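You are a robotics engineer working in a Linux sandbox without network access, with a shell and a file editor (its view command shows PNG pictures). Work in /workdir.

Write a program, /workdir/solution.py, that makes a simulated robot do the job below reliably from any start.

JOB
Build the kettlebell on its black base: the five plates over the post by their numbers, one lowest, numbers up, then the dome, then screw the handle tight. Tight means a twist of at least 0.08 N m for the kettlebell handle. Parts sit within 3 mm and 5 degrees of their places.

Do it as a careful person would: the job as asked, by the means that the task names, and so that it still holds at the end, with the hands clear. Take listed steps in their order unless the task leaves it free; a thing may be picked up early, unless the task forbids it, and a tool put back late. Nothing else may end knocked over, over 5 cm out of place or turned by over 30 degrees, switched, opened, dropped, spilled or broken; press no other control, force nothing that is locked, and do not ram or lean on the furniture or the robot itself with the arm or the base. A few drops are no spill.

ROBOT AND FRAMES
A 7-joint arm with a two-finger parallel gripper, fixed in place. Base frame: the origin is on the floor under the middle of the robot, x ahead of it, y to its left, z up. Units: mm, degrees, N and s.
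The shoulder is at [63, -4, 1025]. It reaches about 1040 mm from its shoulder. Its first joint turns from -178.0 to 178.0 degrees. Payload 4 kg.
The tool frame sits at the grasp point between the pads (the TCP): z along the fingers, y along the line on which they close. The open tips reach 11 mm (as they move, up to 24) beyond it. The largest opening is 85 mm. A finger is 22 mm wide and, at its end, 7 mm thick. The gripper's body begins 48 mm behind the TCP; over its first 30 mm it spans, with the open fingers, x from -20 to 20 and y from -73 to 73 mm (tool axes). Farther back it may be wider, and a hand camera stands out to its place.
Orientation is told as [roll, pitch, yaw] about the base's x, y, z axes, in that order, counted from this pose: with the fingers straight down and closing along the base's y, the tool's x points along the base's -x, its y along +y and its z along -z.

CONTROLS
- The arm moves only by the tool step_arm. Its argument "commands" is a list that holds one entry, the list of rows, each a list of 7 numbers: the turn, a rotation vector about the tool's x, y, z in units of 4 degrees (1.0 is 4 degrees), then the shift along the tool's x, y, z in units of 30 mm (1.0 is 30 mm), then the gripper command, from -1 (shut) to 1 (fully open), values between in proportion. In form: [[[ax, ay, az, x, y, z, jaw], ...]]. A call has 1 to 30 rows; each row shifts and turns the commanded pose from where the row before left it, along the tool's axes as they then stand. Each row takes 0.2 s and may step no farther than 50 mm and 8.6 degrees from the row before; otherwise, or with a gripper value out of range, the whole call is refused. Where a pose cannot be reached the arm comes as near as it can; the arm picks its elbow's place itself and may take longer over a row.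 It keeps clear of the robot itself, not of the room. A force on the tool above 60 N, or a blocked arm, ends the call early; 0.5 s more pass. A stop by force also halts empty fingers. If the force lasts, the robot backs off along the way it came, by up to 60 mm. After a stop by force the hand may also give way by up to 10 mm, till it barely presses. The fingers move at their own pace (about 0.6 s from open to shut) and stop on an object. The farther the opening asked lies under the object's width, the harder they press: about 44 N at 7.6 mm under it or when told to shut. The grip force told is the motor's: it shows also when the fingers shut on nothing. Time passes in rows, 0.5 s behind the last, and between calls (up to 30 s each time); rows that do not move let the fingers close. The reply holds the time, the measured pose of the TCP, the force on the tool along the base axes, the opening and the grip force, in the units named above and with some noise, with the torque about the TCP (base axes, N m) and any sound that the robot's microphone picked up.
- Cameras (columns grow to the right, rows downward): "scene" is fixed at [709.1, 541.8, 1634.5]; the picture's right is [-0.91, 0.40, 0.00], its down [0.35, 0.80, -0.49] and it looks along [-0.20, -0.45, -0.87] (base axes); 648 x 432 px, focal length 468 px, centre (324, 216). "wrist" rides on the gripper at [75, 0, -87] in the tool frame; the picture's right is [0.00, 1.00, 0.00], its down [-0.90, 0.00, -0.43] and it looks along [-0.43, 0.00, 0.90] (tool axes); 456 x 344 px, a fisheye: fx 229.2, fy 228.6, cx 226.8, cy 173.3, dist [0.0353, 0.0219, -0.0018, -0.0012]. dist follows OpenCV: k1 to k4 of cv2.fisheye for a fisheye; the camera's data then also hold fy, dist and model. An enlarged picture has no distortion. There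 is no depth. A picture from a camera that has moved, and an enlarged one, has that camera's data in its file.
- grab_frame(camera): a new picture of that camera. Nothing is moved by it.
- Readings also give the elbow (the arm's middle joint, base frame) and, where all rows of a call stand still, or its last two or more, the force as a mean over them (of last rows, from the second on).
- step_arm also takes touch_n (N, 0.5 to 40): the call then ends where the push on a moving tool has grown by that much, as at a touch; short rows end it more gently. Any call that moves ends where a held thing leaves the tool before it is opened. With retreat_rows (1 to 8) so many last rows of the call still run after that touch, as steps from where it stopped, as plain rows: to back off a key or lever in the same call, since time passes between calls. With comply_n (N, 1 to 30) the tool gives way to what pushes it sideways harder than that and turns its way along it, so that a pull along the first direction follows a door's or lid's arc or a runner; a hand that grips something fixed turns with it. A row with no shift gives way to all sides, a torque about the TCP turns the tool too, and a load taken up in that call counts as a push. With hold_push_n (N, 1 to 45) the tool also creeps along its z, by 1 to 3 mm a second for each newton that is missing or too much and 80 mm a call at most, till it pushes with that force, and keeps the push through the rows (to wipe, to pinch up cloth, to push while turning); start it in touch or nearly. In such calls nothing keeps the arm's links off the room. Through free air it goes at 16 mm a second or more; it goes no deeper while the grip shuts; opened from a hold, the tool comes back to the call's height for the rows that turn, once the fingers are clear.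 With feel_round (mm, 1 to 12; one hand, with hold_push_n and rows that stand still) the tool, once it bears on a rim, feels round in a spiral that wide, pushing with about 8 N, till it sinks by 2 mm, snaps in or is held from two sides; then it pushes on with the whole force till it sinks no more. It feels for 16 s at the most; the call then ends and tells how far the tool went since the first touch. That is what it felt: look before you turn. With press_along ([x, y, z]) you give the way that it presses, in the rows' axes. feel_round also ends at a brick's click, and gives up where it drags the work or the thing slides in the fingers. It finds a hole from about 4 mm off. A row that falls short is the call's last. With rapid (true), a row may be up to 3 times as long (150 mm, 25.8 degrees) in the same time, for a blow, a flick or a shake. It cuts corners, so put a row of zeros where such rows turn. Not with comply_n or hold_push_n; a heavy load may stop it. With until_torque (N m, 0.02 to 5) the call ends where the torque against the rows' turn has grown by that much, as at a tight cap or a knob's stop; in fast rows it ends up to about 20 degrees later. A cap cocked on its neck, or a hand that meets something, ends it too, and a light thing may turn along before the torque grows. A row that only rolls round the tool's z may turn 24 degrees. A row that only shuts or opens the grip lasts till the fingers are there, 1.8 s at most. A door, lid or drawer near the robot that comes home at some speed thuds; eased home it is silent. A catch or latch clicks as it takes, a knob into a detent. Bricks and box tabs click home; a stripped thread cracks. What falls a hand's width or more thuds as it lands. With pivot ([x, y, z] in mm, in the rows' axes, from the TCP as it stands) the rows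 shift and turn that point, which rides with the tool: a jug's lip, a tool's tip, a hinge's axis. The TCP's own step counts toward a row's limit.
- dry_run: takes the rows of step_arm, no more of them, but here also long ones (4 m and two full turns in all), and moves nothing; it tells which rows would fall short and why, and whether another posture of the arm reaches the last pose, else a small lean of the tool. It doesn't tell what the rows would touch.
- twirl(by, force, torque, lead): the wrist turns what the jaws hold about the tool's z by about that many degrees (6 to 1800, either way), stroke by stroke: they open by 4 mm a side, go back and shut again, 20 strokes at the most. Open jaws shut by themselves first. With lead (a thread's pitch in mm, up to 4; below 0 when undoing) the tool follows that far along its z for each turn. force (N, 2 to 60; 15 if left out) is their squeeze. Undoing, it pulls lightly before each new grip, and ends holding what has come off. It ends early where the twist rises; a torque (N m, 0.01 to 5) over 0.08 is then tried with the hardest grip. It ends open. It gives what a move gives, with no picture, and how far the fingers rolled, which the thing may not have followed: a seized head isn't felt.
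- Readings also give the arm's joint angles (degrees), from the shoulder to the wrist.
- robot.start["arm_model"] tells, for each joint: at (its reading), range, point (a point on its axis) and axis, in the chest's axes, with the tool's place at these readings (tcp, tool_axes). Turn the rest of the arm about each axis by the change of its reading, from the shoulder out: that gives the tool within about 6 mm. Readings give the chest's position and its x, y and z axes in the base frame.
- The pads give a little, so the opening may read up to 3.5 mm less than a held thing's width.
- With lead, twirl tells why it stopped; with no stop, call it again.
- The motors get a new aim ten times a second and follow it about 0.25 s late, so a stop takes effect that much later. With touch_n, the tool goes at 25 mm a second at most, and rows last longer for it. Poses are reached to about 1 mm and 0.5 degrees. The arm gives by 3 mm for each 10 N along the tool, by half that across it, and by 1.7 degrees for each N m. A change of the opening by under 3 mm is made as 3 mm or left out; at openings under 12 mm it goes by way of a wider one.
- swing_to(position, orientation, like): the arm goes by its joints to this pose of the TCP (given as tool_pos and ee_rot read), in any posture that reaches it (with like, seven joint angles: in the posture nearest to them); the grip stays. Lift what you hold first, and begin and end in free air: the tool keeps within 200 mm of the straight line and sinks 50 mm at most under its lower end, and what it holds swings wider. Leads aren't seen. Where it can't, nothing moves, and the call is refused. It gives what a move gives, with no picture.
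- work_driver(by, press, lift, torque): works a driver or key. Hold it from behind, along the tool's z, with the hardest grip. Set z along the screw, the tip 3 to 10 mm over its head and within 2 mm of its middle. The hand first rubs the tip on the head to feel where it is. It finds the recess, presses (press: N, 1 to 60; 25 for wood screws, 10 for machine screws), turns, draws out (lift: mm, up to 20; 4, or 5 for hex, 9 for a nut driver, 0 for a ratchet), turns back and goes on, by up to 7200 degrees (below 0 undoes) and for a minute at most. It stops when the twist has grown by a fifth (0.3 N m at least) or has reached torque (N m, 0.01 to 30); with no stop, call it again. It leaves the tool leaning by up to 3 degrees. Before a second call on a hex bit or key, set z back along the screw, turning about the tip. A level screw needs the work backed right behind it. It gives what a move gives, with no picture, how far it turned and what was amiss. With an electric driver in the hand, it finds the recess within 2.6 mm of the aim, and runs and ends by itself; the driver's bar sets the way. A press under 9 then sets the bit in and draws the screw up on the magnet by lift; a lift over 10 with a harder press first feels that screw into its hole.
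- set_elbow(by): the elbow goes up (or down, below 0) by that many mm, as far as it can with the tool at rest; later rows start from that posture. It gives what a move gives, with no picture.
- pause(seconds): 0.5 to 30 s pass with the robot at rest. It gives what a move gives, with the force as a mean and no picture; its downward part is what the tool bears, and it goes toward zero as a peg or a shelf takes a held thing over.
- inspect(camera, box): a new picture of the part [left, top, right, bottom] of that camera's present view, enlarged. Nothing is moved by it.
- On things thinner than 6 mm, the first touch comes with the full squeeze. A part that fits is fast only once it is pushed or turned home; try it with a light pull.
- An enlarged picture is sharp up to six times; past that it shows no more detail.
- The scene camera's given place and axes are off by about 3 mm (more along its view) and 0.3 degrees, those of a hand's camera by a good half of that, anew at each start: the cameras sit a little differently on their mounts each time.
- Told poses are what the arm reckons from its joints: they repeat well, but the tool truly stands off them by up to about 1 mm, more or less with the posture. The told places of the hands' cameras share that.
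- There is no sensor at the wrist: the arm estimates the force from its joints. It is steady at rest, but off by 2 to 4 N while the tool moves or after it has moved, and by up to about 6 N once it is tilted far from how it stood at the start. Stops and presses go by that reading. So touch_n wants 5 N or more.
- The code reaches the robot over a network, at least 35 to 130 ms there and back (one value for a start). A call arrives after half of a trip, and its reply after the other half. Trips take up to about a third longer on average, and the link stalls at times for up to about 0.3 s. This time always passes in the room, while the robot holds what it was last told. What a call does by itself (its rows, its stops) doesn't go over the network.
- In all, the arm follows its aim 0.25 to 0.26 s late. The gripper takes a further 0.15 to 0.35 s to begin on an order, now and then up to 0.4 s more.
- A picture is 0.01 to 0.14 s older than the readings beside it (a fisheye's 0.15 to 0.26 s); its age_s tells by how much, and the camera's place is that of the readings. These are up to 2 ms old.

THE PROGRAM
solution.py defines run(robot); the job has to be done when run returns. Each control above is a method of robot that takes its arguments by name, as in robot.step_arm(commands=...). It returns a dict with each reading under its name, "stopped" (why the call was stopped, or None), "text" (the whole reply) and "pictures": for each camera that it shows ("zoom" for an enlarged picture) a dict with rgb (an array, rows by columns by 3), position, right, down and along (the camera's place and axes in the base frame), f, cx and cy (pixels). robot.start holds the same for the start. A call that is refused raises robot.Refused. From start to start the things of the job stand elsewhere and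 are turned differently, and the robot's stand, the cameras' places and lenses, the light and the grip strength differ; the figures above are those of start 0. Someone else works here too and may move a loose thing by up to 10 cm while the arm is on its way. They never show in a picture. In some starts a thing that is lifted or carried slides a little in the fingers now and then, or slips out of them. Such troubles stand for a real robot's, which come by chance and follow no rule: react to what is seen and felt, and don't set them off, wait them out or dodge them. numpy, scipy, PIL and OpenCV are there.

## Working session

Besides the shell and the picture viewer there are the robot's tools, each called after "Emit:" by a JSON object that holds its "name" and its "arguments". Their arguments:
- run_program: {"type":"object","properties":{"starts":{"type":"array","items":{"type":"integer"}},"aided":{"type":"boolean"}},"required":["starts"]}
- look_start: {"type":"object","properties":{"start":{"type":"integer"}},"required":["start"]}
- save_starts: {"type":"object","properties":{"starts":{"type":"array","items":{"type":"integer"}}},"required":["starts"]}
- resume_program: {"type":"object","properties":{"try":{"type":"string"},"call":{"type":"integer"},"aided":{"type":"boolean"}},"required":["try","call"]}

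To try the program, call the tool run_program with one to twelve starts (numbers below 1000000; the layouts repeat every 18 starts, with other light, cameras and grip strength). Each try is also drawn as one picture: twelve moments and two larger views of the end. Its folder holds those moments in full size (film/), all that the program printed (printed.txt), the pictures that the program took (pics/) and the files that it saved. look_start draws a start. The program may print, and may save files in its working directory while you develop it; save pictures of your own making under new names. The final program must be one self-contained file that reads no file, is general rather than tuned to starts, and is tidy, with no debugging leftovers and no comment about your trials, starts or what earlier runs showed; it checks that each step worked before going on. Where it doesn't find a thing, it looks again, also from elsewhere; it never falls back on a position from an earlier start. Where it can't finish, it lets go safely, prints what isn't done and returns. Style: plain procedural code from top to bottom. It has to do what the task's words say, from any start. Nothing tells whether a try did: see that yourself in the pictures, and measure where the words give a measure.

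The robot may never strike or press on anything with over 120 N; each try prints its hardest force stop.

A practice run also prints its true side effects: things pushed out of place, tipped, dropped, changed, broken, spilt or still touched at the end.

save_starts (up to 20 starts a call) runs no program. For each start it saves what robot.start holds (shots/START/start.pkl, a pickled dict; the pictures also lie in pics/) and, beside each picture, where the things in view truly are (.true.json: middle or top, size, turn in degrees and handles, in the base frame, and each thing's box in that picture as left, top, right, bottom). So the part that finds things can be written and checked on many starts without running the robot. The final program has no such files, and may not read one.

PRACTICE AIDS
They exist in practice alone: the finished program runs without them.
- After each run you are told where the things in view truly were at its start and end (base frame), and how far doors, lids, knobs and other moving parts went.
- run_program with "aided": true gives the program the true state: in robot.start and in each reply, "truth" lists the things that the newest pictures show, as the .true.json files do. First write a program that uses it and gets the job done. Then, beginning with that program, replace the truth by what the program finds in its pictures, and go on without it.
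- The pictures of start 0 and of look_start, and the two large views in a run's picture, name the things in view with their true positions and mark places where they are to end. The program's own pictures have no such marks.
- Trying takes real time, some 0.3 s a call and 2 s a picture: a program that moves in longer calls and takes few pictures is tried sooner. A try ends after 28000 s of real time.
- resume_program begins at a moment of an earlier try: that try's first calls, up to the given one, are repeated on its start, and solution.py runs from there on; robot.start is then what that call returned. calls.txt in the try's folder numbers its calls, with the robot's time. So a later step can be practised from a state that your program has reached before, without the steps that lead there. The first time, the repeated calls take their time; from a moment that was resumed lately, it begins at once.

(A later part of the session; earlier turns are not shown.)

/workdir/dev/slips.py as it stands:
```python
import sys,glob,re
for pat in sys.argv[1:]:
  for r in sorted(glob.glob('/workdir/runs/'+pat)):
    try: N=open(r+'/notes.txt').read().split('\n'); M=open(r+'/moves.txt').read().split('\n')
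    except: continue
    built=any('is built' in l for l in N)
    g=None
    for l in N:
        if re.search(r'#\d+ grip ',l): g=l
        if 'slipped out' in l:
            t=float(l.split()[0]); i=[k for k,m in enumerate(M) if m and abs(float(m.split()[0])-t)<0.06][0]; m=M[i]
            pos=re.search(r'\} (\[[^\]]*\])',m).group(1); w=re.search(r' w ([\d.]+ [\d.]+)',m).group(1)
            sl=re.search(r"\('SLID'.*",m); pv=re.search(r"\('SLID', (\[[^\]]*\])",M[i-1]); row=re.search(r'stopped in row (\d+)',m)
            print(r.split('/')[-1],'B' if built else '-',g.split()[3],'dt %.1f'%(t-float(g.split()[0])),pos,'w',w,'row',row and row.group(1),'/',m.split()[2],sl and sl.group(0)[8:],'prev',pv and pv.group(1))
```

Emit:
{"name": "run_program", "arguments": {"starts": [118,119,120,121,122,123,124,125,126,127,128,129], "aided": true}}

```text
start 118: the program ran to its end; ended at 525 s after 305 calls; force stops 0; side effects: none; picture: runs/040_start118/film.png
truly, at the start (base frame, mm): kettlebell base middle [681.0, 183.0, 816.0], turned -153.0 degrees; red weight plate middle [511.0, 75.0, 765.0], turned -96.0 degrees; orange weight plate middle [528.0, 395.0, 765.0], turned 36.0 degrees; yellow weight plate middle [505.0, -154.0, 765.0], turned 139.0 degrees; green weight plate middle [694.0, 343.0, 765.0], turned -83.0 degrees; blue weight plate middle [484.0, 224.0, 765.0], turned -91.0 degrees; kettlebell dome middle [650.0, 27.0, 773.0], turned 157.0 degrees; kettlebell handle middle [742.0, -112.0, 813.0], turned 0.0 degrees
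truly, at the end (base frame, mm): red weight plate middle [681.0, 183.0, 787.0], turned -75.0 degrees; orange weight plate middle [681.0, 185.0, 797.0], turned -75.0 degrees; yellow weight plate middle [682.0, 184.0, 807.0], turned 105.0 degrees; green weight plate middle [681.0, 184.0, 817.0], turned -75.0 degrees; blue weight plate middle [680.0, 184.0, 827.0], turned -75.0 degrees; kettlebell dome middle [681.0, 183.0, 845.0], turned 168.0 degrees; kettlebell handle middle [681.0, 184.0, 911.0], turned -4.0 degrees
truly, parts that move: top left drawer unit drawer slides from 0 (shut) to 455 (open) mm: 0 at the start, 0 to 0 on the way, 0 at the end; second left drawer unit drawer slides from 0 (shut) to 455 (open) mm: 0 at the start, 0 to 0 on the way, 0 at the end; dial turns from 0 (shut) to 355 (open) degrees: 0 at the start, 0 to 0 on the way, 0 at the end; third left drawer unit drawer slides from 0 (shut) to 455 (open) mm: 0 at the start, 0 to 0 on the way, 0 at the end; left counter cupboard door turns from 0 (shut) to 108 (open) degrees: 0 at the start, 0 to 0 on the way, 0 at the end; spray bottle trigger turns from 0 (shut) to 20 (open) degrees: -0 at the start, -0 to -0 on the way, -0 at the end
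The kettlebell is built.

start 119: the program ran to its end; ended at 633 s after 344 calls; force stops 0; side effects: none; picture: runs/040_start119/film.png
truly, at the start (base frame, mm): kettlebell base middle [616.0, 135.0, 816.0], turned -101.0 degrees; red weight plate middle [449.0, 54.0, 765.0], turned 32.0 degrees; orange weight plate middle [441.0, 325.0, 765.0], turned -97.0 degrees; yellow weight plate middle [465.0, -151.0, 765.0], turned -139.0 degrees; green weight plate middle [645.0, 322.0, 765.0], turned 5.0 degrees; blue weight plate middle [434.0, 196.0, 765.0], turned -92.0 degrees; kettlebell dome middle [635.0, -4.0, 773.0], turned -88.0 degrees; kettlebell handle middle [647.0, -133.0, 776.0], turned 2.0 degrees; tea tin middle [852.0, 22.0, 1216.0], turned -80.0 degrees
truly, at the end (base frame, mm): kettlebell base middle [617.0, 135.0, 816.0], turned -102.0 degrees; red weight plate middle [618.0, 135.0, 787.0], turned 104.0 degrees; orange weight plate middle [618.0, 135.0, 797.0], turned -77.0 degrees; yellow weight plate middle [617.0, 135.0, 807.0], turned -77.0 degrees; green weight plate middle [617.0, 135.0, 817.0], turned -77.0 degrees; blue weight plate middle [617.0, 135.0, 827.0], turned -78.0 degrees; kettlebell dome middle [617.0, 135.0, 845.0], turned -74.0 degrees; kettlebell handle middle [617.0, 135.0, 911.0], turned -3.0 degrees
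The kettlebell is built.

start 120: the program ran to its end; ended at 706 s after 413 calls; force stops 0; side effects: none; picture: runs/040_start120/film.png
truly, at the start (base frame, mm): kettlebell base middle [598.0, 200.0, 816.0], turned -88.0 degrees; red weight plate middle [484.0, 73.0, 765.0], turned -86.0 degrees; orange weight plate middle [445.0, 354.0, 765.0], turned 103.0 degrees; yellow weight plate middle [450.0, -100.0, 765.0], turned 173.0 degrees; green weight plate middle [610.0, 344.0, 765.0], turned 76.0 degrees; blue weight plate middle [460.0, 211.0, 765.0], turned 173.0 degrees; kettlebell dome middle [625.0, 54.0, 773.0], turned 174.0 degrees; kettlebell handle middle [601.0, -93.0, 776.0], turned 108.0 degrees; sponge middle [740.0, -210.0, 776.0]
truly, at the end (base frame, mm): kettlebell base middle [598.0, 200.0, 816.0], turned -89.0 degrees; red weight plate middle [598.0, 201.0, 787.0], turned -70.0 degrees; orange weight plate middle [598.0, 201.0, 797.0], turned 109.0 degrees; yellow weight plate middle [598.0, 200.0, 807.0], turned -70.0 degrees; green weight plate middle [597.0, 200.0, 817.0], turned 110.0 degrees; blue weight plate middle [597.0, 200.0, 827.0], turned 110.0 degrees; kettlebell dome middle [597.0, 200.0, 845.0], turned -172.0 degrees; kettlebell handle middle [598.0, 200.0, 911.0], turned -163.0 degrees
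truly, parts that move: top left drawer unit drawer slides from 0 (shut) to 455 (open) mm: 0 at the start, 0 to 0 on the way, 0 at the end; second left drawer unit drawer slides from 0 (shut) to 455 (open) mm: 0 at the start, 0 to 0 on the way, 0 at the end; third left drawer unit drawer slides from 0 (shut) to 455 (open) mm: 0 at the start, 0 to 0 on the way, 0 at the end
stack plate 1: the part slipped out of the fingers
stack plate 1: the part slipped out of the fingers
start the handle on its thread: the part slipped out of the fingers
The kettlebell is built.

start 121: the program ran to its end; ended at 542 s after 322 calls; force stops 0; side effects: none; picture: runs/040_start121/film.png
truly, at the start (base frame, mm): kettlebell base middle [686.0, 75.0, 816.0], turned -96.0 degrees; red weight plate middle [506.0, 3.0, 765.0], turned 95.0 degrees; orange weight plate middle [555.0, 299.0, 765.0], turned -85.0 degrees; yellow weight plate middle [534.0, -238.0, 765.0], turned -46.0 degrees; green weight plate middle [709.0, 256.0, 765.0], turned 80.0 degrees; blue weight plate middle [550.0, 156.0, 765.0], turned 81.0 degrees; kettlebell dome middle [657.0, -41.0, 773.0], turned 1.0 degrees; kettlebell handle middle [710.0, -219.0, 776.0], turned 47.0 degrees; top left drawer unit drawer middle [689.0, 100.0, 648.0], slid to 0.0 (shut 0.0, open 455.0)
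truly, at the end (base frame, mm): kettlebell base middle [686.0, 74.0, 816.0], turned -97.0 degrees; red weight plate middle [686.0, 74.0, 787.0], turned 96.0 degrees; orange weight plate middle [686.0, 74.0, 797.0], turned -84.0 degrees; yellow weight plate middle [686.0, 74.0, 807.0], turned -85.0 degrees; green weight plate middle [685.0, 75.0, 817.0], turned 95.0 degrees; blue weight plate middle [686.0, 75.0, 827.0], turned 96.0 degrees; kettlebell dome middle [686.0, 75.0, 845.0], turned 6.0 degrees; kettlebell handle middle [686.0, 74.0, 911.0], turned -24.0 degrees
truly, parts that move: top left drawer unit drawer slides from 0 (shut) to 455 (open) mm: 0 at the start, 0 to 0 on the way, 0 at the end; second left drawer unit drawer slides from 0 (shut) to 455 (open) mm: 0 at the start, 0 to 0 on the way, 0 at the end; third left drawer unit drawer slides from 0 (shut) to 455 (open) mm: 0 at the start, 0 to 0 on the way, 0 at the end; left counter cupboard door turns from 0 (shut) to 108 (open) degrees: 0 at the start, 0 to 0 on the way, 0 at the end
The kettlebell is built.

start 122: the program ran to its end; ended at 635 s after 371 calls; force stops 0; side effects: none; picture: runs/040_start122/film.png
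truly, at the start (base frame, mm): kettlebell base middle [730.0, 87.0, 816.0], turned 121.0 degrees; red weight plate middle [546.0, -64.0, 765.0], turned -104.0 degrees; orange weight plate middle [532.0, 307.0, 765.0], turned -97.0 degrees; yellow weight plate middle [565.0, -252.0, 765.0], turned -17.0 degrees; green weight plate middle [696.0, 255.0, 765.0], turned 21.0 degrees; blue weight plate middle [542.0, 96.0, 765.0], turned -84.0 degrees; kettlebell dome middle [719.0, -59.0, 773.0], turned -10.0 degrees; kettlebell handle middle [726.0, -170.0, 776.0], turned -160.0 degrees
truly, at the end (base frame, mm): red weight plate middle [730.0, 86.0, 787.0], turned -83.0 degrees; orange weight plate middle [731.0, 86.0, 797.0], turned -83.0 degrees; yellow weight plate middle [730.0, 86.0, 807.0], turned 96.0 degrees; green weight plate middle [731.0, 87.0, 817.0], turned -84.0 degrees; blue weight plate middle [730.0, 87.0, 827.0], turned -83.0 degrees; kettlebell dome middle [730.0, 87.0, 845.0], turned 6.0 degrees; kettlebell handle middle [730.0, 87.0, 911.0], turned -177.0 degrees
truly, parts that move: top left drawer unit drawer slides from 0 (shut) to 455 (open) mm: 0 at the start, 0 to 0 on the way, 0 at the end; dial turns from 0 (shut) to 355 (open) degrees: 0 at the start, 0 to 0 on the way, 0 at the end; second left drawer unit drawer slides from 0 (shut) to 455 (open) mm: 0 at the start, 0 to 0 on the way, 0 at the end; third left drawer unit drawer slides from 0 (shut) to 455 (open) mm: 0 at the start, 0 to 0 on the way, 0 at the end; left counter cupboard door turns from 0 (shut) to 108 (open) degrees: 0 at the start, 0 to 0 on the way, 0 at the end
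stack plate 4: the part slipped out of the fingers
The kettlebell is built.

start 123: the program ran to its end; ended at 546 s after 314 calls; force stops 0; side effects: none; picture: runs/040_start123/film.png
truly, at the start (base frame, mm): kettlebell base middle [687.0, 166.0, 816.0], turned 20.0 degrees; red weight plate middle [530.0, 66.0, 765.0], turned 99.0 degrees; orange weight plate middle [485.0, 350.0, 765.0], turned -93.0 degrees; yellow weight plate middle [503.0, -99.0, 765.0], turned -38.0 degrees; green weight plate middle [622.0, 304.0, 765.0], turned -93.0 degrees; blue weight plate middle [479.0, 226.0, 765.0], turned 3.0 degrees; kettlebell dome middle [680.0, 37.0, 773.0], turned -92.0 degrees; kettlebell handle middle [676.0, -101.0, 776.0], turned 165.0 degrees; kitchen timer middle [892.0, 232.0, 1177.0], turned -90.0 degrees; dial middle [892.0, 232.0, 1208.0], turned to 0.0 degrees (shut 0.0, open 355.0)
truly, at the end (base frame, mm): orange weight plate middle [686.0, 165.0, 797.0], turned -76.0 degrees; yellow weight plate middle [687.0, 166.0, 807.0], turned -76.0 degrees; green weight plate middle [686.0, 166.0, 817.0], turned -76.0 degrees; blue weight plate middle [686.0, 166.0, 827.0], turned -75.0 degrees; kettlebell dome middle [686.0, 166.0, 845.0], turned -82.0 degrees; kettlebell handle middle [686.0, 166.0, 911.0], turned -171.0 degrees
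truly, parts that move: dial turns from 0 (shut) to 355 (open) degrees: 0 at the start, 0 to 0 on the way, 0 at the end; spray bottle trigger turns from 0 (shut) to 20 (open) degrees: -0 at the start, -0 to -0 on the way, -0 at the end
The kettlebell is built.

start 124: the program ran to its end; ended at 579 s after 314 calls; force stops 0; side effects: none; picture: runs/040_start124/film.png
truly, at the start (base frame, mm): kettlebell base middle [675.0, 175.0, 816.0], turned -87.0 degrees; red weight plate middle [510.0, 70.0, 765.0], turned -26.0 degrees; orange weight plate middle [485.0, 397.0, 765.0], turned -156.0 degrees; yellow weight plate middle [478.0, -142.0, 765.0], turned -143.0 degrees; green weight plate middle [670.0, 361.0, 765.0], turned -68.0 degrees; blue weight plate middle [509.0, 212.0, 765.0], turned 4.0 degrees; kettlebell dome middle [661.0, 26.0, 773.0], turned 120.0 degrees; kettlebell handle middle [646.0, -136.0, 776.0], turned -170.0 degrees; top left drawer unit drawer middle [639.0, 200.0, 648.0], slid to 0.0 (shut 0.0, open 455.0)
truly, at the end (base frame, mm): kettlebell base middle [675.0, 175.0, 816.0], turned -88.0 degrees; red weight plate middle [676.0, 174.0, 787.0], turned -75.0 degrees; orange weight plate middle [675.0, 175.0, 797.0], turned 105.0 degrees; yellow weight plate middle [675.0, 175.0, 807.0], turned -74.0 degrees; green weight plate middle [676.0, 175.0, 817.0], turned -74.0 degrees; blue weight plate middle [676.0, 174.0, 827.0], turned -75.0 degrees; kettlebell dome middle [676.0, 175.0, 845.0], turned 131.0 degrees; kettlebell handle middle [675.0, 175.0, 911.0], turned 105.0 degrees
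truly, parts that move: top left drawer unit drawer slides from 0 (shut) to 455 (open) mm: 0 at the start, 0 to 0 on the way, 0 at the end; second left drawer unit drawer slides from 0 (shut) to 455 (open) mm: 0 at the start, 0 to 0 on the way, 0 at the end; third left drawer unit drawer slides from 0 (shut) to 455 (open) mm: 0 at the start, 0 to 0 on the way, 0 at the end; left counter cupboard door turns from 0 (shut) to 108 (open) degrees: 0 at the start, 0 to 0 on the way, 0 at the end
The kettlebell is built.

start 125: the program ran to its end; ended at 589 s after 326 calls; force stops 0; side effects: none; picture: runs/040_start125/film.png
truly, at the start (base frame, mm): kettlebell base middle [714.0, 180.0, 816.0], turned -84.0 degrees; red weight plate middle [544.0, 78.0, 765.0], turned -123.0 degrees; orange weight plate middle [565.0, 409.0, 765.0], turned 72.0 degrees; yellow weight plate middle [529.0, -140.0, 765.0], turned -93.0 degrees; green weight plate middle [729.0, 348.0, 765.0], turned -99.0 degrees; blue weight plate middle [552.0, 252.0, 765.0], turned -77.0 degrees; kettlebell dome middle [718.0, 46.0, 773.0], turned -113.0 degrees; kettlebell handle middle [689.0, -129.0, 776.0], turned 117.0 degrees
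truly, at the end (base frame, mm): kettlebell base middle [714.0, 180.0, 816.0], turned -85.0 degrees; red weight plate middle [714.0, 179.0, 787.0], turned -75.0 degrees; orange weight plate middle [714.0, 179.0, 797.0], turned 105.0 degrees; yellow weight plate middle [714.0, 180.0, 807.0], turned -76.0 degrees; green weight plate middle [714.0, 179.0, 817.0], turned -75.0 degrees; blue weight plate middle [714.0, 179.0, 827.0], turned -76.0 degrees; kettlebell dome middle [713.0, 180.0, 845.0], turned -94.0 degrees; kettlebell handle middle [714.0, 180.0, 911.0], turned -167.0 degrees
truly, parts that move: top left drawer unit drawer slides from 0 (shut) to 455 (open) mm: 0 at the start, 0 to 0 on the way, 0 at the end; second left drawer unit drawer slides from 0 (shut) to 455 (open) mm: 0 at the start, 0 to 0 on the way, 0 at the end; third left drawer unit drawer slides from 0 (shut) to 455 (open) mm: 0 at the start, 0 to 0 on the way, 0 at the end; left counter cupboard door turns from 0 (shut) to 108 (open) degrees: 0 at the start, 0 to 0 on the way, 0 at the end
The kettlebell is built.

start 126: the program ran to its end; ended at 672 s after 372 calls; force stops 0; side effects: none; picture: runs/040_start126/film.png
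truly, at the start (base frame, mm): kettlebell base middle [674.0, 41.0, 816.0], turned 17.0 degrees; red weight plate middle [540.0, -15.0, 765.0], turned -79.0 degrees; orange weight plate middle [535.0, 317.0, 765.0], turned -15.0 degrees; yellow weight plate middle [550.0, -184.0, 765.0], turned -102.0 degrees; green weight plate middle [681.0, 318.0, 765.0], turned 94.0 degrees; blue weight plate middle [625.0, 182.0, 765.0], turned 1.0 degrees; kettlebell dome middle [687.0, -85.0, 773.0], turned -179.0 degrees; kettlebell handle middle [759.0, -201.0, 776.0], turned 159.0 degrees
truly, at the end (base frame, mm): kettlebell base middle [673.0, 41.0, 816.0], turned 16.0 degrees; red weight plate middle [673.0, 42.0, 787.0], turned -86.0 degrees; orange weight plate middle [674.0, 41.0, 797.0], turned -86.0 degrees; yellow weight plate middle [674.0, 42.0, 807.0], turned -87.0 degrees; green weight plate middle [673.0, 41.0, 817.0], turned 94.0 degrees; blue weight plate middle [673.0, 42.0, 827.0], turned -87.0 degrees; kettlebell dome middle [673.0, 42.0, 845.0], turned -177.0 degrees; kettlebell handle middle [673.0, 41.0, 911.0], turned 133.0 degrees
truly, parts that move: top left drawer unit drawer slides from 0 (shut) to 455 (open) mm: 0 at the start, 0 to 0 on the way, 0 at the end; second left drawer unit drawer slides from 0 (shut) to 455 (open) mm: 0 at the start, 0 to 0 on the way, 0 at the end; dial turns from 0 (shut) to 355 (open) degrees: 0 at the start, 0 to 0 on the way, 0 at the end; third left drawer unit drawer slides from 0 (shut) to 455 (open) mm: 0 at the start, 0 to 0 on the way, 0 at the end
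start the handle on its thread: the part slipped out of the fingers
The kettlebell is built.

start 127: the program ran to its end; ended at 598 s after 331 calls; force stops 0; side effects: none; picture: runs/040_start127/film.png
truly, at the start (base frame, mm): kettlebell base middle [638.0, 78.0, 816.0], turned 77.0 degrees; red weight plate middle [452.0, -105.0, 765.0], turned -121.0 degrees; orange weight plate middle [396.0, 262.0, 765.0], turned -102.0 degrees; yellow weight plate middle [458.0, -270.0, 765.0], turned -104.0 degrees; green weight plate middle [602.0, 242.0, 765.0], turned 66.0 degrees; blue weight plate middle [439.0, 91.0, 765.0], turned -59.0 degrees; kettlebell dome middle [605.0, -140.0, 773.0], turned -73.0 degrees; kettlebell handle middle [615.0, -227.0, 776.0], turned -170.0 degrees
truly, at the end (base frame, mm): red weight plate middle [638.0, 77.0, 787.0], turned -83.0 degrees; orange weight plate middle [637.0, 77.0, 797.0], turned -84.0 degrees; yellow weight plate middle [638.0, 77.0, 807.0], turned -83.0 degrees; green weight plate middle [637.0, 78.0, 817.0], turned 97.0 degrees; blue weight plate middle [638.0, 77.0, 827.0], turned -84.0 degrees; kettlebell dome middle [637.0, 77.0, 845.0], turned -52.0 degrees; kettlebell handle middle [638.0, 77.0, 911.0], turned 105.0 degrees
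truly, parts that move: top left drawer unit drawer slides from 0 (shut) to 455 (open) mm: 0 at the start, 0 to 0 on the way, 0 at the end; second left drawer unit drawer slides from 0 (shut) to 455 (open) mm: 0 at the start, 0 to 0 on the way, 0 at the end; dial turns from 0 (shut) to 355 (open) degrees: 0 at the start, 0 to 0 on the way, 0 at the end; third left drawer unit drawer slides from 0 (shut) to 455 (open) mm: 0 at the start, 0 to 0 on the way, 0 at the end
The kettlebell is built.

start 128: the program ran to its end; ended at 567 s after 327 calls; force stops 0; side effects: none; picture: runs/040_start128/film.png
truly, at the start (base frame, mm): kettlebell base middle [697.0, 101.0, 816.0], turned 12.0 degrees; red weight plate middle [553.0, 33.0, 765.0], turned -101.0 degrees; orange weight plate middle [551.0, 325.0, 765.0], turned 87.0 degrees; yellow weight plate middle [527.0, -158.0, 765.0], turned 33.0 degrees; green weight plate middle [704.0, 288.0, 765.0], turned -136.0 degrees; blue weight plate middle [547.0, 186.0, 765.0], turned 112.0 degrees; kettlebell dome middle [731.0, -25.0, 773.0], turned -84.0 degrees; kettlebell handle middle [713.0, -178.0, 776.0], turned 88.0 degrees
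truly, at the end (base frame, mm): red weight plate middle [698.0, 101.0, 787.0], turned -83.0 degrees; orange weight plate middle [698.0, 102.0, 797.0], turned 98.0 degrees; yellow weight plate middle [698.0, 101.0, 807.0], turned 98.0 degrees; green weight plate middle [698.0, 101.0, 817.0], turned -82.0 degrees; blue weight plate middle [698.0, 101.0, 827.0], turned 98.0 degrees; kettlebell dome middle [698.0, 101.0, 845.0], turned -72.0 degrees; kettlebell handle middle [698.0, 101.0, 911.0], turned -175.0 degrees
truly, parts that move: top left drawer unit drawer slides from 0 (shut) to 455 (open) mm: 0 at the start, 0 to 0 on the way, 0 at the end; second left drawer unit drawer slides from 0 (shut) to 455 (open) mm: 0 at the start, 0 to 0 on the way, 0 at the end; dial turns from 0 (shut) to 355 (open) degrees: 0 at the start, 0 to 0 on the way, 0 at the end; third left drawer unit drawer slides from 0 (shut) to 455 (open) mm: 0 at the start, 0 to 0 on the way, 0 at the end
The kettlebell is built.

start 129: the program ran to its end; ended at 597 s after 346 calls; force stops 0; side effects: none; picture: runs/040_start129/film.png
truly, at the start (base frame, mm): kettlebell base middle [668.0, 101.0, 816.0], turned -64.0 degrees; red weight plate middle [518.0, -20.0, 765.0], turned 98.0 degrees; orange weight plate middle [498.0, 305.0, 765.0], turned -142.0 degrees; yellow weight plate middle [498.0, -235.0, 765.0], turned -75.0 degrees; green weight plate middle [664.0, 260.0, 765.0], turned -118.0 degrees; blue weight plate middle [460.0, 117.0, 765.0], turned 81.0 degrees; kettlebell dome middle [695.0, -50.0, 773.0], turned -74.0 degrees; kettlebell handle middle [659.0, -238.0, 776.0], turned 160.0 degrees
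truly, at the end (base frame, mm): kettlebell base middle [667.0, 102.0, 816.0], turned -65.0 degrees; red weight plate middle [668.0, 101.0, 787.0], turned 98.0 degrees; orange weight plate middle [667.0, 101.0, 797.0], turned 99.0 degrees; yellow weight plate middle [668.0, 102.0, 807.0], turned -80.0 degrees; green weight plate middle [667.0, 101.0, 817.0], turned -81.0 degrees; blue weight plate middle [666.0, 102.0, 827.0], turned 99.0 degrees; kettlebell dome middle [667.0, 102.0, 845.0], turned -62.0 degrees; kettlebell handle middle [667.0, 102.0, 911.0], turned 168.0 degrees
truly, parts that move: top left drawer unit drawer slides from 0 (shut) to 455 (open) mm: 0 at the start, 0 to 0 on the way, 0 at the end; second left drawer unit drawer slides from 0 (shut) to 455 (open) mm: 0 at the start, 0 to 0 on the way, 0 at the end; third left drawer unit drawer slides from 0 (shut) to 455 (open) mm: 0 at the start, 0 to 0 on the way, 0 at the end
stack plate 2: the part slipped out of the fingers
The kettlebell is built.
```

```bash
cd /workdir; python dev/stats.py '040*'; python dev/slips.py '040*'; grep -h "draw clear" runs/040*/notes.txt; grep -h -A2 "stroke True" runs/040*/notes.txt | grep torque | cut -c1-80 | head -30
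```

```text
close dome             n= 12 med 0.96  low: 0.91(040/127#42) 0.94(040/124#39) 0.95(040/128#39)
close handle           n= 37 med 0.85  low: 0.70(040/126#63) 0.71(040/119#45) 0.74(040/127#49)
close plate            n= 67 med 0.96  low: 0.88(040/126#39) 0.90(040/127#30) 0.91(040/127#36)
down                   n= 72 med -0.70  low: -1.70(040/127#39) -1.30(040/118#27) -1.30(040/126#42)
free dome              n= 12 med 0.96  low: 0.91(040/127#42) 0.95(040/126#45) 0.95(040/128#39)
free handle            n= 37 med 0.85  low: 0.70(040/126#63) 0.72(040/119#45) 0.74(040/127#49)
free plate             n= 67 med 0.96  low: 0.88(040/126#39) 0.90(040/127#30) 0.90(040/127#36)
held dome              n= 24 med 0.99  low: 0.95(040/127#46) 0.97(040/118#45) 0.97(040/124#42)
held handle            n= 11 med 0.87  low: 0.82(040/127#52) 0.84(040/120#66) 0.84(040/122#55)
held plate             n=125 med 0.97  low: 0.91(040/118#27) 0.91(040/124#22) 0.91(040/126#28)
look base 25           n= 25 med 0.96  low: 0.76(040/120#24) 0.93(040/127#14) 0.94(040/126#17)
look dome 25           n= 36 med 0.86  low: 0.76(040/127#53) 0.78(040/126#60) 0.78(040/127#47)
look handle 120        n=  1 med 0.64  low: 0.64(040/126#62)
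look handle 25         n= 37 med 0.85  low: 0.58(040/126#61) 0.73(040/118#47) 0.73(040/127#48)
look plate 120         n=  1 med 0.51  low: 0.51(040/127#45)
look plate 25          n=223 med 0.87  low: 0.55(040/127#44) 0.63(040/124#41) 0.65(040/118#44)
on the post            n= 24 med 0.87  low: 0.78(040/126#66) 0.82(040/126#65) 0.82(040/127#57)
over dome              n= 12 med 0.92  low: 0.82(040/127#56) 0.86(040/126#64) 0.87(040/124#52)
over handle            n= 12 med 0.92  low: 0.83(040/120#70) 0.88(040/126#64) 0.88(040/127#56)
search base            n= 12 med 0.88  low: 0.77(040/127#2) 0.80(040/126#2) 0.81(040/123#2)
search dome            n= 12 med 0.98  low: 0.89(040/127#2) 0.91(040/119#2) 0.92(040/120#2)
search plate           n= 64 med 0.75  low: 0.61(040/127#2) 0.63(040/127#2) 0.63(040/127#2)
set down               n= 26 med -0.50  low: -1.80(040/128#45) -1.60(040/126#13) -1.50(040/126#56)
tip free               n= 96 med 0.95  low: 0.93(040/124#19) 0.93(040/125#13) 0.93(040/125#19)
tip held               n= 73 med 0.90  low: 0.66(040/126#48) 0.67(040/128#42) 0.76(040/119#42)
touch dome             n= 12 med -0.30  low: -0.80(040/124#39) -0.70(040/123#39) -0.60(040/120#52)
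touch handle           n= 37 med -0.80  low: -2.30(040/126#51) -2.20(040/126#56) -1.80(040/126#58)
touch plate            n= 67 med -0.40  low: -1.60(040/124#27) -1.50(040/124#15) -1.40(040/124#21)
040_start120 B 1 dt 1.4 [476.2, 45.9, 845.4] w 0.0 26.2 row 5 / 5  [-0.7, -0.5, -59.6], 0) [] prev None
040_start120 B 1 dt 7.3 [529.0, 116.8, 898.2] w 0.0 26.4 row 5 / 7  [-8.9, -9.9, -112.4], 0) ['heard: thud'] prev [1.3, 0.9, -0.2]
040_start120 B handle dt 1.4 [477.3, -54.1, 854.7] w 0.0 23.7 row 5 / 6  [-0.6, -1.3, -67.1], 98) [] prev None
040_start122 B 4 dt 3.9 [697.4, 249.8, 848.4] w 0.0 2.7 row 9 / 27  [-4.2, 0.2, -62.0], 0) [] prev [-0.2, 0.1, 1.2]
040_start126 B handle dt 1.3 [764.6, -161.0, 848.3] w 0.0 26.9 row 5 / 5  [-0.0, -0.9, -59.5], 98) [] prev None
040_start129 B 2 dt 5.3 [540.0, 252.2, 848.7] w 0.0 17.3 row 17 / 25  [-3.0, 2.7, -62.1], 0) [] prev [0.0, 0.1, 0.9]
134.4 #22 draw clear 5.7
256.9 #42 draw clear 10.2
504.5 #53 torque [0.89, 0.82, 0.73, 0.66]
510.2 #53 torque [0.2, 0.21, 0.21, 0.19]
542.4 #53 torque [0.01, 0.0, 0.0, -0.02]
548.4 #53 torque [0.01, 0.0, 0.02, 0.01]
610.5 #53 torque [1.06, 0.93, 0.82, 0.78]
616.5 #53 torque [0.15, 0.15, 0.15, 0.15]
638.9 #71 torque [-0.04, -0.04, -0.05, -0.03]
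645.0 #71 torque [-0.02, -0.02, -0.02, -0.02]
683.5 #71 torque [0.52, 0.43, 0.34, 0.29]
689.4 #71 torque [-0.07, -0.08, -0.08, -0.07]
521.0 #53 torque [1.12, 1.0, 0.93, 0.83]
527.0 #53 torque [0.31, 0.34, 0.33, 0.31]
612.9 #60 torque [0.79, 0.67, 0.58, 0.52]
618.6 #60 torque [-0.1, -0.09, -0.1, -0.11]
524.1 #53 torque [0.91, 0.8, 0.7, 0.62]
529.7 #53 torque [0.04, 0.03, 0.03, 0.04]
552.0 #53 torque [1.04, 0.93, 0.82, 0.75]
557.9 #53 torque [-0.02, -0.03, -0.03, -0.04]
565.2 #53 torque [0.84, 0.74, 0.71, 0.62]
571.2 #53 torque [0.11, 0.09, 0.09, 0.11]
649.8 #65 torque [0.8, 0.69, 0.59, 0.51]
655.8 #65 torque [0.02, 0.02, 0.02, 0.02]
577.5 #57 torque [0.96, 0.86, 0.73, 0.66]
583.3 #57 torque [-0.05, -0.05, -0.05, -0.05]
544.9 #53 torque [0.88, 0.83, 0.74, 0.67]
550.5 #53 torque [0.1, 0.12, 0.11, 0.09]
440.0 #58 torque [0.0, 0.01, 0.01, 0.01]
445.7 #58 torque [0.02, 0.02, 0.02, 0.02]
575.7 #58 torque [0.42, 0.38, 0.32, 0.27]
581.2 #58 torque [-0.13, -0.12, -0.12, -0.12]
```

Emit:
{"name": "run_program", "arguments": {"starts": [130,131,132,133,134,135,136,137,138,139,140,141], "aided": true}}

```text
start 130: the program ran to its end; ended at 642 s after 374 calls; force stops 0; side effects: none; picture: runs/041_start130/film.png
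truly, at the start (base frame, mm): kettlebell base middle [736.0, 74.0, 816.0], turned 162.0 degrees; red weight plate middle [535.0, 18.0, 765.0], turned 0.0 degrees; orange weight plate middle [565.0, 286.0, 765.0], turned -90.0 degrees; yellow weight plate middle [577.0, -246.0, 765.0], turned -138.0 degrees; green weight plate middle [716.0, 271.0, 765.0], turned 115.0 degrees; blue weight plate middle [552.0, 157.0, 765.0], turned -177.0 degrees; kettlebell dome middle [666.0, -89.0, 773.0], turned -86.0 degrees; kettlebell handle middle [788.0, -190.0, 776.0], turned -19.0 degrees; used paper cup middle [770.0, -480.0, 799.0], turned -70.0 degrees
truly, at the end (base frame, mm): kettlebell base middle [738.0, 76.0, 816.0], turned 157.0 degrees; red weight plate middle [738.0, 76.0, 787.0], turned -89.0 degrees; orange weight plate middle [738.0, 76.0, 797.0], turned -89.0 degrees; yellow weight plate middle [738.0, 76.0, 807.0], turned -87.0 degrees; green weight plate middle [738.0, 76.0, 817.0], turned 91.0 degrees; blue weight plate middle [738.0, 75.0, 827.0], turned 92.0 degrees; kettlebell dome middle [738.0, 76.0, 845.0], turned -71.0 degrees; kettlebell handle middle [738.0, 76.0, 911.0], turned -3.0 degrees
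truly, parts that move: top left drawer unit drawer slides from 0 (shut) to 455 (open) mm: 0 at the start, 0 to 0 on the way, 0 at the end; second left drawer unit drawer slides from 0 (shut) to 455 (open) mm: 0 at the start, 0 to 0 on the way, 0 at the end; third left drawer unit drawer slides from 0 (shut) to 455 (open) mm: 0 at the start, 0 to 0 on the way, 0 at the end; left counter cupboard door turns from 0 (shut) to 108 (open) degrees: 0 at the start, 0 to 0 on the way, 0 at the end
stack plate 4: the part slipped out of the fingers
stack plate 4: the part slipped out of the fingers
stack plate 4: the part slipped out of the fingers
The kettlebell is built.

start 131: the program ran to its end; ended at 637 s after 367 calls; force stops 0; side effects: none; picture: runs/041_start131/film.png
truly, at the start (base frame, mm): kettlebell base middle [637.0, 139.0, 816.0], turned -91.0 degrees; red weight plate middle [481.0, 63.0, 765.0], turned 0.0 degrees; orange weight plate middle [536.0, 381.0, 765.0], turned -103.0 degrees; yellow weight plate middle [518.0, -148.0, 765.0], turned -105.0 degrees; green weight plate middle [688.0, 266.0, 765.0], turned 10.0 degrees; blue weight plate middle [502.0, 227.0, 765.0], turned 54.0 degrees; kettlebell dome middle [610.0, -2.0, 773.0], turned -90.0 degrees; kettlebell handle middle [674.0, -146.0, 776.0], turned 93.0 degrees; sponge middle [790.0, -210.0, 776.0]; used paper cup middle [720.0, -380.0, 799.0], turned -70.0 degrees
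truly, at the end (base frame, mm): kettlebell base middle [637.0, 139.0, 816.0], turned -92.0 degrees; red weight plate middle [637.0, 139.0, 787.0], turned -78.0 degrees; orange weight plate middle [637.0, 139.0, 797.0], turned -77.0 degrees; yellow weight plate middle [638.0, 139.0, 807.0], turned -77.0 degrees; green weight plate middle [637.0, 139.0, 817.0], turned -76.0 degrees; blue weight plate middle [638.0, 139.0, 827.0], turned 103.0 degrees; kettlebell dome middle [638.0, 140.0, 845.0], turned -45.0 degrees; kettlebell handle middle [637.0, 139.0, 911.0], turned 177.0 degrees
truly, parts that move: top left drawer unit drawer slides from 0 (shut) to 455 (open) mm: 0 at the start, 0 to 0 on the way, 0 at the end; dial turns from 0 (shut) to 355 (open) degrees: 0 at the start, 0 to 0 on the way, 0 at the end; second left drawer unit drawer slides from 0 (shut) to 455 (open) mm: 0 at the start, 0 to 0 on the way, 0 at the end
stack plate 3: the part slipped out of the fingers
The kettlebell is built.

start 132: the program ran to its end; ended at 566 s after 328 calls; force stops 0; side effects: none; picture: runs/041_start132/film.png
truly, at the start (base frame, mm): kettlebell base middle [579.0, 184.0, 816.0], turned 77.0 degrees; red weight plate middle [472.0, 31.0, 765.0], turned -68.0 degrees; orange weight plate middle [459.0, 367.0, 765.0], turned -115.0 degrees; yellow weight plate middle [446.0, -188.0, 765.0], turned -97.0 degrees; green weight plate middle [620.0, 337.0, 765.0], turned 165.0 degrees; blue weight plate middle [434.0, 215.0, 765.0], turned 163.0 degrees; kettlebell dome middle [641.0, 0.0, 773.0], turned -95.0 degrees; kettlebell handle middle [600.0, -177.0, 776.0], turned -171.0 degrees
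truly, at the end (base frame, mm): kettlebell base middle [578.0, 184.0, 816.0], turned 76.0 degrees; red weight plate middle [579.0, 184.0, 787.0], turned -72.0 degrees; orange weight plate middle [579.0, 183.0, 797.0], turned -71.0 degrees; yellow weight plate middle [578.0, 184.0, 807.0], turned -71.0 degrees; green weight plate middle [578.0, 184.0, 817.0], turned 109.0 degrees; blue weight plate middle [578.0, 183.0, 827.0], turned 109.0 degrees; kettlebell dome middle [577.0, 184.0, 845.0], turned -76.0 degrees; kettlebell handle middle [578.0, 184.0, 911.0], turned -164.0 degrees
truly, parts that move: top left drawer unit drawer slides from 0 (shut) to 455 (open) mm: 0 at the start, 0 to 0 on the way, 0 at the end; second left drawer unit drawer slides from 0 (shut) to 455 (open) mm: 0 at the start, 0 to 0 on the way, 0 at the end; dial turns from 0 (shut) to 355 (open) degrees: 0 at the start, 0 to 0 on the way, 0 at the end; third left drawer unit drawer slides from 0 (shut) to 455 (open) mm: 0 at the start, 0 to 0 on the way, 0 at the end; left counter cupboard door turns from 0 (shut) to 108 (open) degrees: 0 at the start, 0 to 0 on the way, 0 at the end
The kettlebell is built.

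start 133: the program ran to its end; ended at 563 s after 313 calls; force stops 0; side effects: none; picture: runs/041_start133/film.png
truly, at the start (base frame, mm): kettlebell base middle [712.0, 103.0, 816.0], turned 96.0 degrees; red weight plate middle [527.0, -17.0, 765.0], turned 138.0 degrees; orange weight plate middle [545.0, 311.0, 765.0], turned -101.0 degrees; yellow weight plate middle [525.0, -203.0, 765.0], turned -147.0 degrees; green weight plate middle [725.0, 255.0, 765.0], turned 110.0 degrees; blue weight plate middle [543.0, 158.0, 765.0], turned 55.0 degrees; kettlebell dome middle [680.0, -64.0, 773.0], turned -97.0 degrees; kettlebell handle middle [689.0, -176.0, 776.0], turned -12.0 degrees
truly, at the end (base frame, mm): kettlebell base middle [711.0, 103.0, 816.0], turned 95.0 degrees; red weight plate middle [710.0, 102.0, 787.0], turned 99.0 degrees; orange weight plate middle [710.0, 103.0, 797.0], turned -81.0 degrees; yellow weight plate middle [711.0, 103.0, 807.0], turned -82.0 degrees; green weight plate middle [710.0, 103.0, 817.0], turned 98.0 degrees; blue weight plate middle [711.0, 102.0, 827.0], turned 98.0 degrees; kettlebell dome middle [710.0, 103.0, 845.0], turned -83.0 degrees; kettlebell handle middle [711.0, 103.0, 911.0], turned 3.0 degrees
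truly, parts that move: top left drawer unit drawer slides from 0 (shut) to 455 (open) mm: 0 at the start, 0 to 0 on the way, 0 at the end; second left drawer unit drawer slides from 0 (shut) to 455 (open) mm: 0 at the start, 0 to 0 on the way, 0 at the end; third left drawer unit drawer slides from 0 (shut) to 455 (open) mm: 0 at the start, 0 to 0 on the way, 0 at the end
The kettlebell is built.

start 134: the program ran to its end; ended at 618 s after 338 calls; force stops 0; side effects: none; picture: runs/041_start134/film.png
truly, at the start (base frame, mm): kettlebell base middle [632.0, 142.0, 816.0], turned -88.0 degrees; red weight plate middle [502.0, -11.0, 765.0], turned -139.0 degrees; orange weight plate middle [484.0, 354.0, 765.0], turned -79.0 degrees; yellow weight plate middle [493.0, -189.0, 765.0], turned -173.0 degrees; green weight plate middle [655.0, 322.0, 765.0], turned 30.0 degrees; blue weight plate middle [485.0, 138.0, 765.0], turned -165.0 degrees; kettlebell dome middle [670.0, -6.0, 773.0], turned 28.0 degrees; kettlebell handle middle [667.0, -176.0, 776.0], turned 9.0 degrees
truly, at the end (base frame, mm): red weight plate middle [632.0, 143.0, 787.0], turned -76.0 degrees; orange weight plate middle [632.0, 143.0, 797.0], turned -77.0 degrees; yellow weight plate middle [632.0, 142.0, 807.0], turned -77.0 degrees; green weight plate middle [632.0, 142.0, 817.0], turned 103.0 degrees; blue weight plate middle [632.0, 142.0, 827.0], turned 103.0 degrees; kettlebell dome middle [631.0, 142.0, 845.0], turned 49.0 degrees; kettlebell handle middle [632.0, 142.0, 911.0], turned 14.0 degrees
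truly, parts that move: top left drawer unit drawer slides from 0 (shut) to 455 (open) mm: 0 at the start, 0 to 0 on the way, 0 at the end; second left drawer unit drawer slides from 0 (shut) to 455 (open) mm: 0 at the start, 0 to 0 on the way, 0 at the end; dial turns from 0 (shut) to 355 (open) degrees: 0 at the start, 0 to 0 on the way, 0 at the end; third left drawer unit drawer slides from 0 (shut) to 455 (open) mm: 0 at the start, 0 to 0 on the way, 0 at the end; spray bottle trigger turns from 0 (shut) to 20 (open) degrees: -0 at the start, -0 to -0 on the way, -0 at the end; left counter cupboard door turns from 0 (shut) to 108 (open) degrees: 0 at the start, 0 to 0 on the way, 0 at the end
stack plate 3: the part slipped out of the fingers
start the handle on its thread: the part slipped out of the fingers
The kettlebell is built.

start 135: the program ran to its end; ended at 621 s after 376 calls; force stops 0; side effects: none; picture: runs/041_start135/film.png
truly, at the start (base frame, mm): kettlebell base middle [624.0, 80.0, 816.0], turned -79.0 degrees; red weight plate middle [553.0, -65.0, 765.0], turned -26.0 degrees; orange weight plate middle [528.0, 308.0, 765.0], turned 18.0 degrees; yellow weight plate middle [481.0, -251.0, 765.0], turned -173.0 degrees; green weight plate middle [692.0, 226.0, 765.0], turned -174.0 degrees; blue weight plate middle [490.0, 85.0, 765.0], turned -84.0 degrees; kettlebell dome middle [746.0, -119.0, 773.0], turned -4.0 degrees; kettlebell handle middle [641.0, -252.0, 776.0], turned -49.0 degrees; top left drawer unit drawer middle [639.0, 100.0, 648.0], slid to 0.0 (shut 0.0, open 455.0)
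truly, at the end (base frame, mm): kettlebell base middle [625.0, 80.0, 816.0], turned -80.0 degrees; red weight plate middle [624.0, 80.0, 787.0], turned -83.0 degrees; orange weight plate middle [625.0, 79.0, 797.0], turned -83.0 degrees; yellow weight plate middle [624.0, 80.0, 807.0], turned -83.0 degrees; green weight plate middle [625.0, 79.0, 817.0], turned 98.0 degrees; blue weight plate middle [624.0, 79.0, 827.0], turned -83.0 degrees; kettlebell dome middle [625.0, 80.0, 845.0], turned 8.0 degrees; kettlebell handle middle [625.0, 80.0, 911.0], turned 4.0 degrees
truly, parts that move: top left drawer unit drawer slides from 0 (shut) to 455 (open) mm: 0 at the start, 0 to 0 on the way, 0 at the end; dial turns from 0 (shut) to 355 (open) degrees: 0 at the start, 0 to 0 on the way, 0 at the end; left counter cupboard door turns from 0 (shut) to 108 (open) degrees: 0 at the start, 0 to 0 on the way, 0 at the end
stack plate 1: the part slipped out of the fingers
start the handle on its thread: the part slipped out of the fingers
The kettlebell is built.

start 136: the program ran to its end; ended at 717 s after 419 calls; force stops 0; side effects: none; picture: runs/041_start136/film.png
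truly, at the start (base frame, mm): kettlebell base middle [681.0, 183.0, 816.0], turned -153.0 degrees; red weight plate middle [511.0, 75.0, 765.0], turned -96.0 degrees; orange weight plate middle [528.0, 395.0, 765.0], turned 36.0 degrees; yellow weight plate middle [505.0, -154.0, 765.0], turned 139.0 degrees; green weight plate middle [694.0, 343.0, 765.0], turned -83.0 degrees; blue weight plate middle [484.0, 224.0, 765.0], turned -91.0 degrees; kettlebell dome middle [650.0, 27.0, 773.0], turned 157.0 degrees; kettlebell handle middle [742.0, -112.0, 813.0], turned 0.0 degrees
truly, at the end (base frame, mm): red weight plate middle [681.0, 184.0, 787.0], turned -75.0 degrees; orange weight plate middle [682.0, 183.0, 797.0], turned -75.0 degrees; yellow weight plate middle [681.0, 183.0, 807.0], turned 105.0 degrees; green weight plate middle [681.0, 183.0, 817.0], turned -74.0 degrees; blue weight plate middle [682.0, 183.0, 827.0], turned -77.0 degrees; kettlebell dome middle [681.0, 183.0, 845.0], turned 167.0 degrees; kettlebell handle middle [681.0, 183.0, 911.0], turned 11.0 degrees
truly, parts that move: top left drawer unit drawer slides from 0 (shut) to 455 (open) mm: 0 at the start, 0 to 0 on the way, 0 at the end; second left drawer unit drawer slides from 0 (shut) to 455 (open) mm: 0 at the start, 0 to 0 on the way, 0 at the end; dial turns from 0 (shut) to 355 (open) degrees: 0 at the start, 0 to 0 on the way, 0 at the end; third left drawer unit drawer slides from 0 (shut) to 455 (open) mm: 0 at the start, 0 to 0 on the way, 0 at the end; left counter cupboard door turns from 0 (shut) to 108 (open) degrees: 0 at the start, 0 to 0 on the way, 0 at the end; spray bottle trigger turns from 0 (shut) to 20 (open) degrees: -0 at the start, -0 to -0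 on the way, -0 at the end
stack plate 2: the part slipped out of the fingers
stack plate 3: the part slipped out of the fingers
put on the dome: the part slipped out of the fingers
put on the dome: the part slipped out of the fingers
The kettlebell is built.

start 137: the program ran to its end; ended at 596 s after 335 calls; force stops 0; side effects: none; picture: runs/041_start137/film.png
truly, at the start (base frame, mm): kettlebell base middle [616.0, 135.0, 816.0], turned -101.0 degrees; red weight plate middle [449.0, 54.0, 765.0], turned 32.0 degrees; orange weight plate middle [441.0, 325.0, 765.0], turned -97.0 degrees; yellow weight plate middle [465.0, -151.0, 765.0], turned -139.0 degrees; green weight plate middle [645.0, 322.0, 765.0], turned 5.0 degrees; blue weight plate middle [434.0, 196.0, 765.0], turned -92.0 degrees; kettlebell dome middle [635.0, -4.0, 773.0], turned -88.0 degrees; kettlebell handle middle [647.0, -133.0, 776.0], turned 2.0 degrees; top left drawer unit drawer middle [589.0, 150.0, 648.0], slid to 0.0 (shut 0.0, open 455.0); kitchen timer middle [842.0, 182.0, 1177.0], turned -90.0 degrees; tea towel middle [821.0, 163.0, 763.0], its own corners [[707.0, -4.0, 761.0], [711.0, -3.0, 763.0], [710.0, 4.0, 764.0], [710.0, 9.0, 766.0]], 26% lying open
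truly, at the end (base frame, mm): kettlebell base middle [616.0, 135.0, 816.0], turned -102.0 degrees; red weight plate middle [617.0, 136.0, 787.0], turned 104.0 degrees; orange weight plate middle [616.0, 135.0, 797.0], turned -77.0 degrees; yellow weight plate middle [615.0, 135.0, 807.0], turned -77.0 degrees; green weight plate middle [616.0, 135.0, 817.0], turned -77.0 degrees; blue weight plate middle [617.0, 136.0, 827.0], turned -77.0 degrees; kettlebell dome middle [616.0, 136.0, 845.0], turned -75.0 degrees; kettlebell handle middle [616.0, 135.0, 911.0], turned -26.0 degrees
truly, parts that move: top left drawer unit drawer slides from 0 (shut) to 455 (open) mm: 0 at the start, 0 to 0 on the way, 0 at the end; second left drawer unit drawer slides from 0 (shut) to 455 (open) mm: 0 at the start, 0 to 0 on the way, 0 at the end; third left drawer unit drawer slides from 0 (shut) to 455 (open) mm: 0 at the start, 0 to 0 on the way, 0 at the end
The kettlebell is built.

start 138: the program ran to its end; ended at 566 s after 320 calls; force stops 0; side effects: none; picture: runs/041_start138/film.png
truly, at the start (base frame, mm): kettlebell base middle [598.0, 200.0, 816.0], turned -88.0 degrees; red weight plate middle [484.0, 73.0, 765.0], turned -86.0 degrees; orange weight plate middle [445.0, 354.0, 765.0], turned 103.0 degrees; yellow weight plate middle [450.0, -100.0, 765.0], turned 173.0 degrees; green weight plate middle [610.0, 344.0, 765.0], turned 76.0 degrees; blue weight plate middle [460.0, 211.0, 765.0], turned 173.0 degrees; kettlebell dome middle [625.0, 54.0, 773.0], turned 174.0 degrees; kettlebell handle middle [601.0, -93.0, 776.0], turned 108.0 degrees; tea tin middle [852.0, 72.0, 1216.0], turned -80.0 degrees
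truly, at the end (base frame, mm): red weight plate middle [599.0, 200.0, 787.0], turned -70.0 degrees; orange weight plate middle [598.0, 201.0, 797.0], turned 110.0 degrees; yellow weight plate middle [597.0, 200.0, 807.0], turned -70.0 degrees; green weight plate middle [598.0, 200.0, 817.0], turned 110.0 degrees; blue weight plate middle [597.0, 200.0, 827.0], turned 110.0 degrees; kettlebell dome middle [597.0, 200.0, 845.0], turned -171.0 degrees; kettlebell handle middle [598.0, 200.0, 911.0], turned 153.0 degrees
truly, parts that move: top left drawer unit drawer slides from 0 (shut) to 455 (open) mm: 0 at the start, 0 to 0 on the way, 0 at the end; second left drawer unit drawer slides from 0 (shut) to 455 (open) mm: 0 at the start, 0 to 0 on the way, 0 at the end; dial turns from 0 (shut) to 355 (open) degrees: 0 at the start, 0 to 0 on the way, 0 at the end; third left drawer unit drawer slides from 0 (shut) to 455 (open) mm: 0 at the start, 0 to 0 on the way, 0 at the end
start the handle on its thread: it found no way there; nothing moved
The kettlebell is built.

start 139: the program ran to its end; ended at 558 s after 331 calls; force stops 0; side effects: none; picture: runs/041_start139/film.png
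truly, at the start (base frame, mm): kettlebell base middle [686.0, 75.0, 816.0], turned -96.0 degrees; red weight plate middle [506.0, 3.0, 765.0], turned 95.0 degrees; orange weight plate middle [555.0, 299.0, 765.0], turned -85.0 degrees; yellow weight plate middle [534.0, -238.0, 765.0], turned -46.0 degrees; green weight plate middle [709.0, 256.0, 765.0], turned 80.0 degrees; blue weight plate middle [550.0, 156.0, 765.0], turned 81.0 degrees; kettlebell dome middle [657.0, -41.0, 773.0], turned 1.0 degrees; kettlebell handle middle [710.0, -219.0, 776.0], turned 47.0 degrees
truly, at the end (base frame, mm): kettlebell base middle [686.0, 74.0, 816.0], turned -97.0 degrees; red weight plate middle [686.0, 74.0, 787.0], turned 96.0 degrees; orange weight plate middle [685.0, 74.0, 797.0], turned -85.0 degrees; yellow weight plate middle [686.0, 74.0, 807.0], turned -84.0 degrees; green weight plate middle [686.0, 75.0, 817.0], turned 96.0 degrees; blue weight plate middle [687.0, 74.0, 827.0], turned 95.0 degrees; kettlebell dome middle [686.0, 74.0, 845.0], turned 6.0 degrees; kettlebell handle middle [686.0, 74.0, 911.0], turned -6.0 degrees
truly, parts that move: top left drawer unit drawer slides from 0 (shut) to 455 (open) mm: 0 at the start, 0 to 0 on the way, 0 at the end; dial turns from 0 (shut) to 355 (open) degrees: 0 at the start, 0 to 0 on the way, 0 at the end; second left drawer unit drawer slides from 0 (shut) to 455 (open) mm: 0 at the start, 0 to 0 on the way, 0 at the end; third left drawer unit drawer slides from 0 (shut) to 455 (open) mm: 0 at the start, 0 to 0 on the way, 0 at the end; left counter cupboard door turns from 0 (shut) to 108 (open) degrees: 0 at the start, 0 to 0 on the way, 0 at the end; spray bottle trigger turns from 0 (shut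) to 20 (open) degrees: -0 at the start, -0 to -0 on the way, -0 at the end
The kettlebell is built.

start 140: the program ran to its end; ended at 583 s after 323 calls; force stops 0; side effects: none; picture: runs/041_start140/film.png
truly, at the start (base frame, mm): kettlebell base middle [730.0, 87.0, 816.0], turned 121.0 degrees; red weight plate middle [546.0, -64.0, 765.0], turned -104.0 degrees; orange weight plate middle [532.0, 307.0, 765.0], turned -97.0 degrees; yellow weight plate middle [565.0, -252.0, 765.0], turned -17.0 degrees; green weight plate middle [696.0, 255.0, 765.0], turned 21.0 degrees; blue weight plate middle [542.0, 96.0, 765.0], turned -84.0 degrees; kettlebell dome middle [719.0, -59.0, 773.0], turned -10.0 degrees; kettlebell handle middle [726.0, -170.0, 776.0], turned -160.0 degrees
truly, at the end (base frame, mm): red weight plate middle [729.0, 86.0, 787.0], turned -83.0 degrees; orange weight plate middle [729.0, 87.0, 797.0], turned -82.0 degrees; yellow weight plate middle [729.0, 87.0, 807.0], turned 96.0 degrees; green weight plate middle [729.0, 87.0, 817.0], turned -84.0 degrees; blue weight plate middle [729.0, 87.0, 827.0], turned -84.0 degrees; kettlebell dome middle [729.0, 87.0, 845.0], turned 6.0 degrees; kettlebell handle middle [729.0, 87.0, 911.0], turned -173.0 degrees
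truly, parts that move: top left drawer unit drawer slides from 0 (shut) to 455 (open) mm: 0 at the start, 0 to 0 on the way, 0 at the end; second left drawer unit drawer slides from 0 (shut) to 455 (open) mm: 0 at the start, 0 to 0 on the way, 0 at the end; third left drawer unit drawer slides from 0 (shut) to 455 (open) mm: 0 at the start, 0 to 0 on the way, 0 at the end; left counter cupboard door turns from 0 (shut) to 108 (open) degrees: 0 at the start, 0 to 0 on the way, 0 at the end
The kettlebell is built.

start 141: the program ran to its end; ended at 559 s after 326 calls; force stops 0; side effects: none; picture: runs/041_start141/film.png
truly, at the start (base frame, mm): kettlebell base middle [687.0, 166.0, 816.0], turned 20.0 degrees; red weight plate middle [530.0, 66.0, 765.0], turned 99.0 degrees; orange weight plate middle [485.0, 350.0, 765.0], turned -93.0 degrees; yellow weight plate middle [503.0, -99.0, 765.0], turned -38.0 degrees; green weight plate middle [622.0, 304.0, 765.0], turned -93.0 degrees; blue weight plate middle [479.0, 226.0, 765.0], turned 3.0 degrees; kettlebell dome middle [680.0, 37.0, 773.0], turned -92.0 degrees; kettlebell handle middle [676.0, -101.0, 776.0], turned 165.0 degrees
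truly, at the end (base frame, mm): red weight plate middle [687.0, 165.0, 787.0], turned 103.0 degrees; orange weight plate middle [687.0, 165.0, 797.0], turned -77.0 degrees; yellow weight plate middle [688.0, 165.0, 807.0], turned -76.0 degrees; green weight plate middle [688.0, 165.0, 817.0], turned -76.0 degrees; blue weight plate middle [688.0, 165.0, 827.0], turned -76.0 degrees; kettlebell dome middle [687.0, 165.0, 845.0], turned -82.0 degrees; kettlebell handle middle [688.0, 166.0, 911.0], turned 165.0 degrees
truly, parts that move: top left drawer unit drawer slides from 0 (shut) to 455 (open) mm: 0 at the start, 0 to 0 on the way, 0 at the end; second left drawer unit drawer slides from 0 (shut) to 455 (open) mm: 0 at the start, 0 to 0 on the way, 0 at the end; dial turns from 0 (shut) to 355 (open) degrees: 0 at the start, 0 to 0 on the way, 0 at the end; third left drawer unit drawer slides from 0 (shut) to 455 (open) mm: 0 at the start, 0 to 0 on the way, 0 at the end
The kettlebell is built.
```

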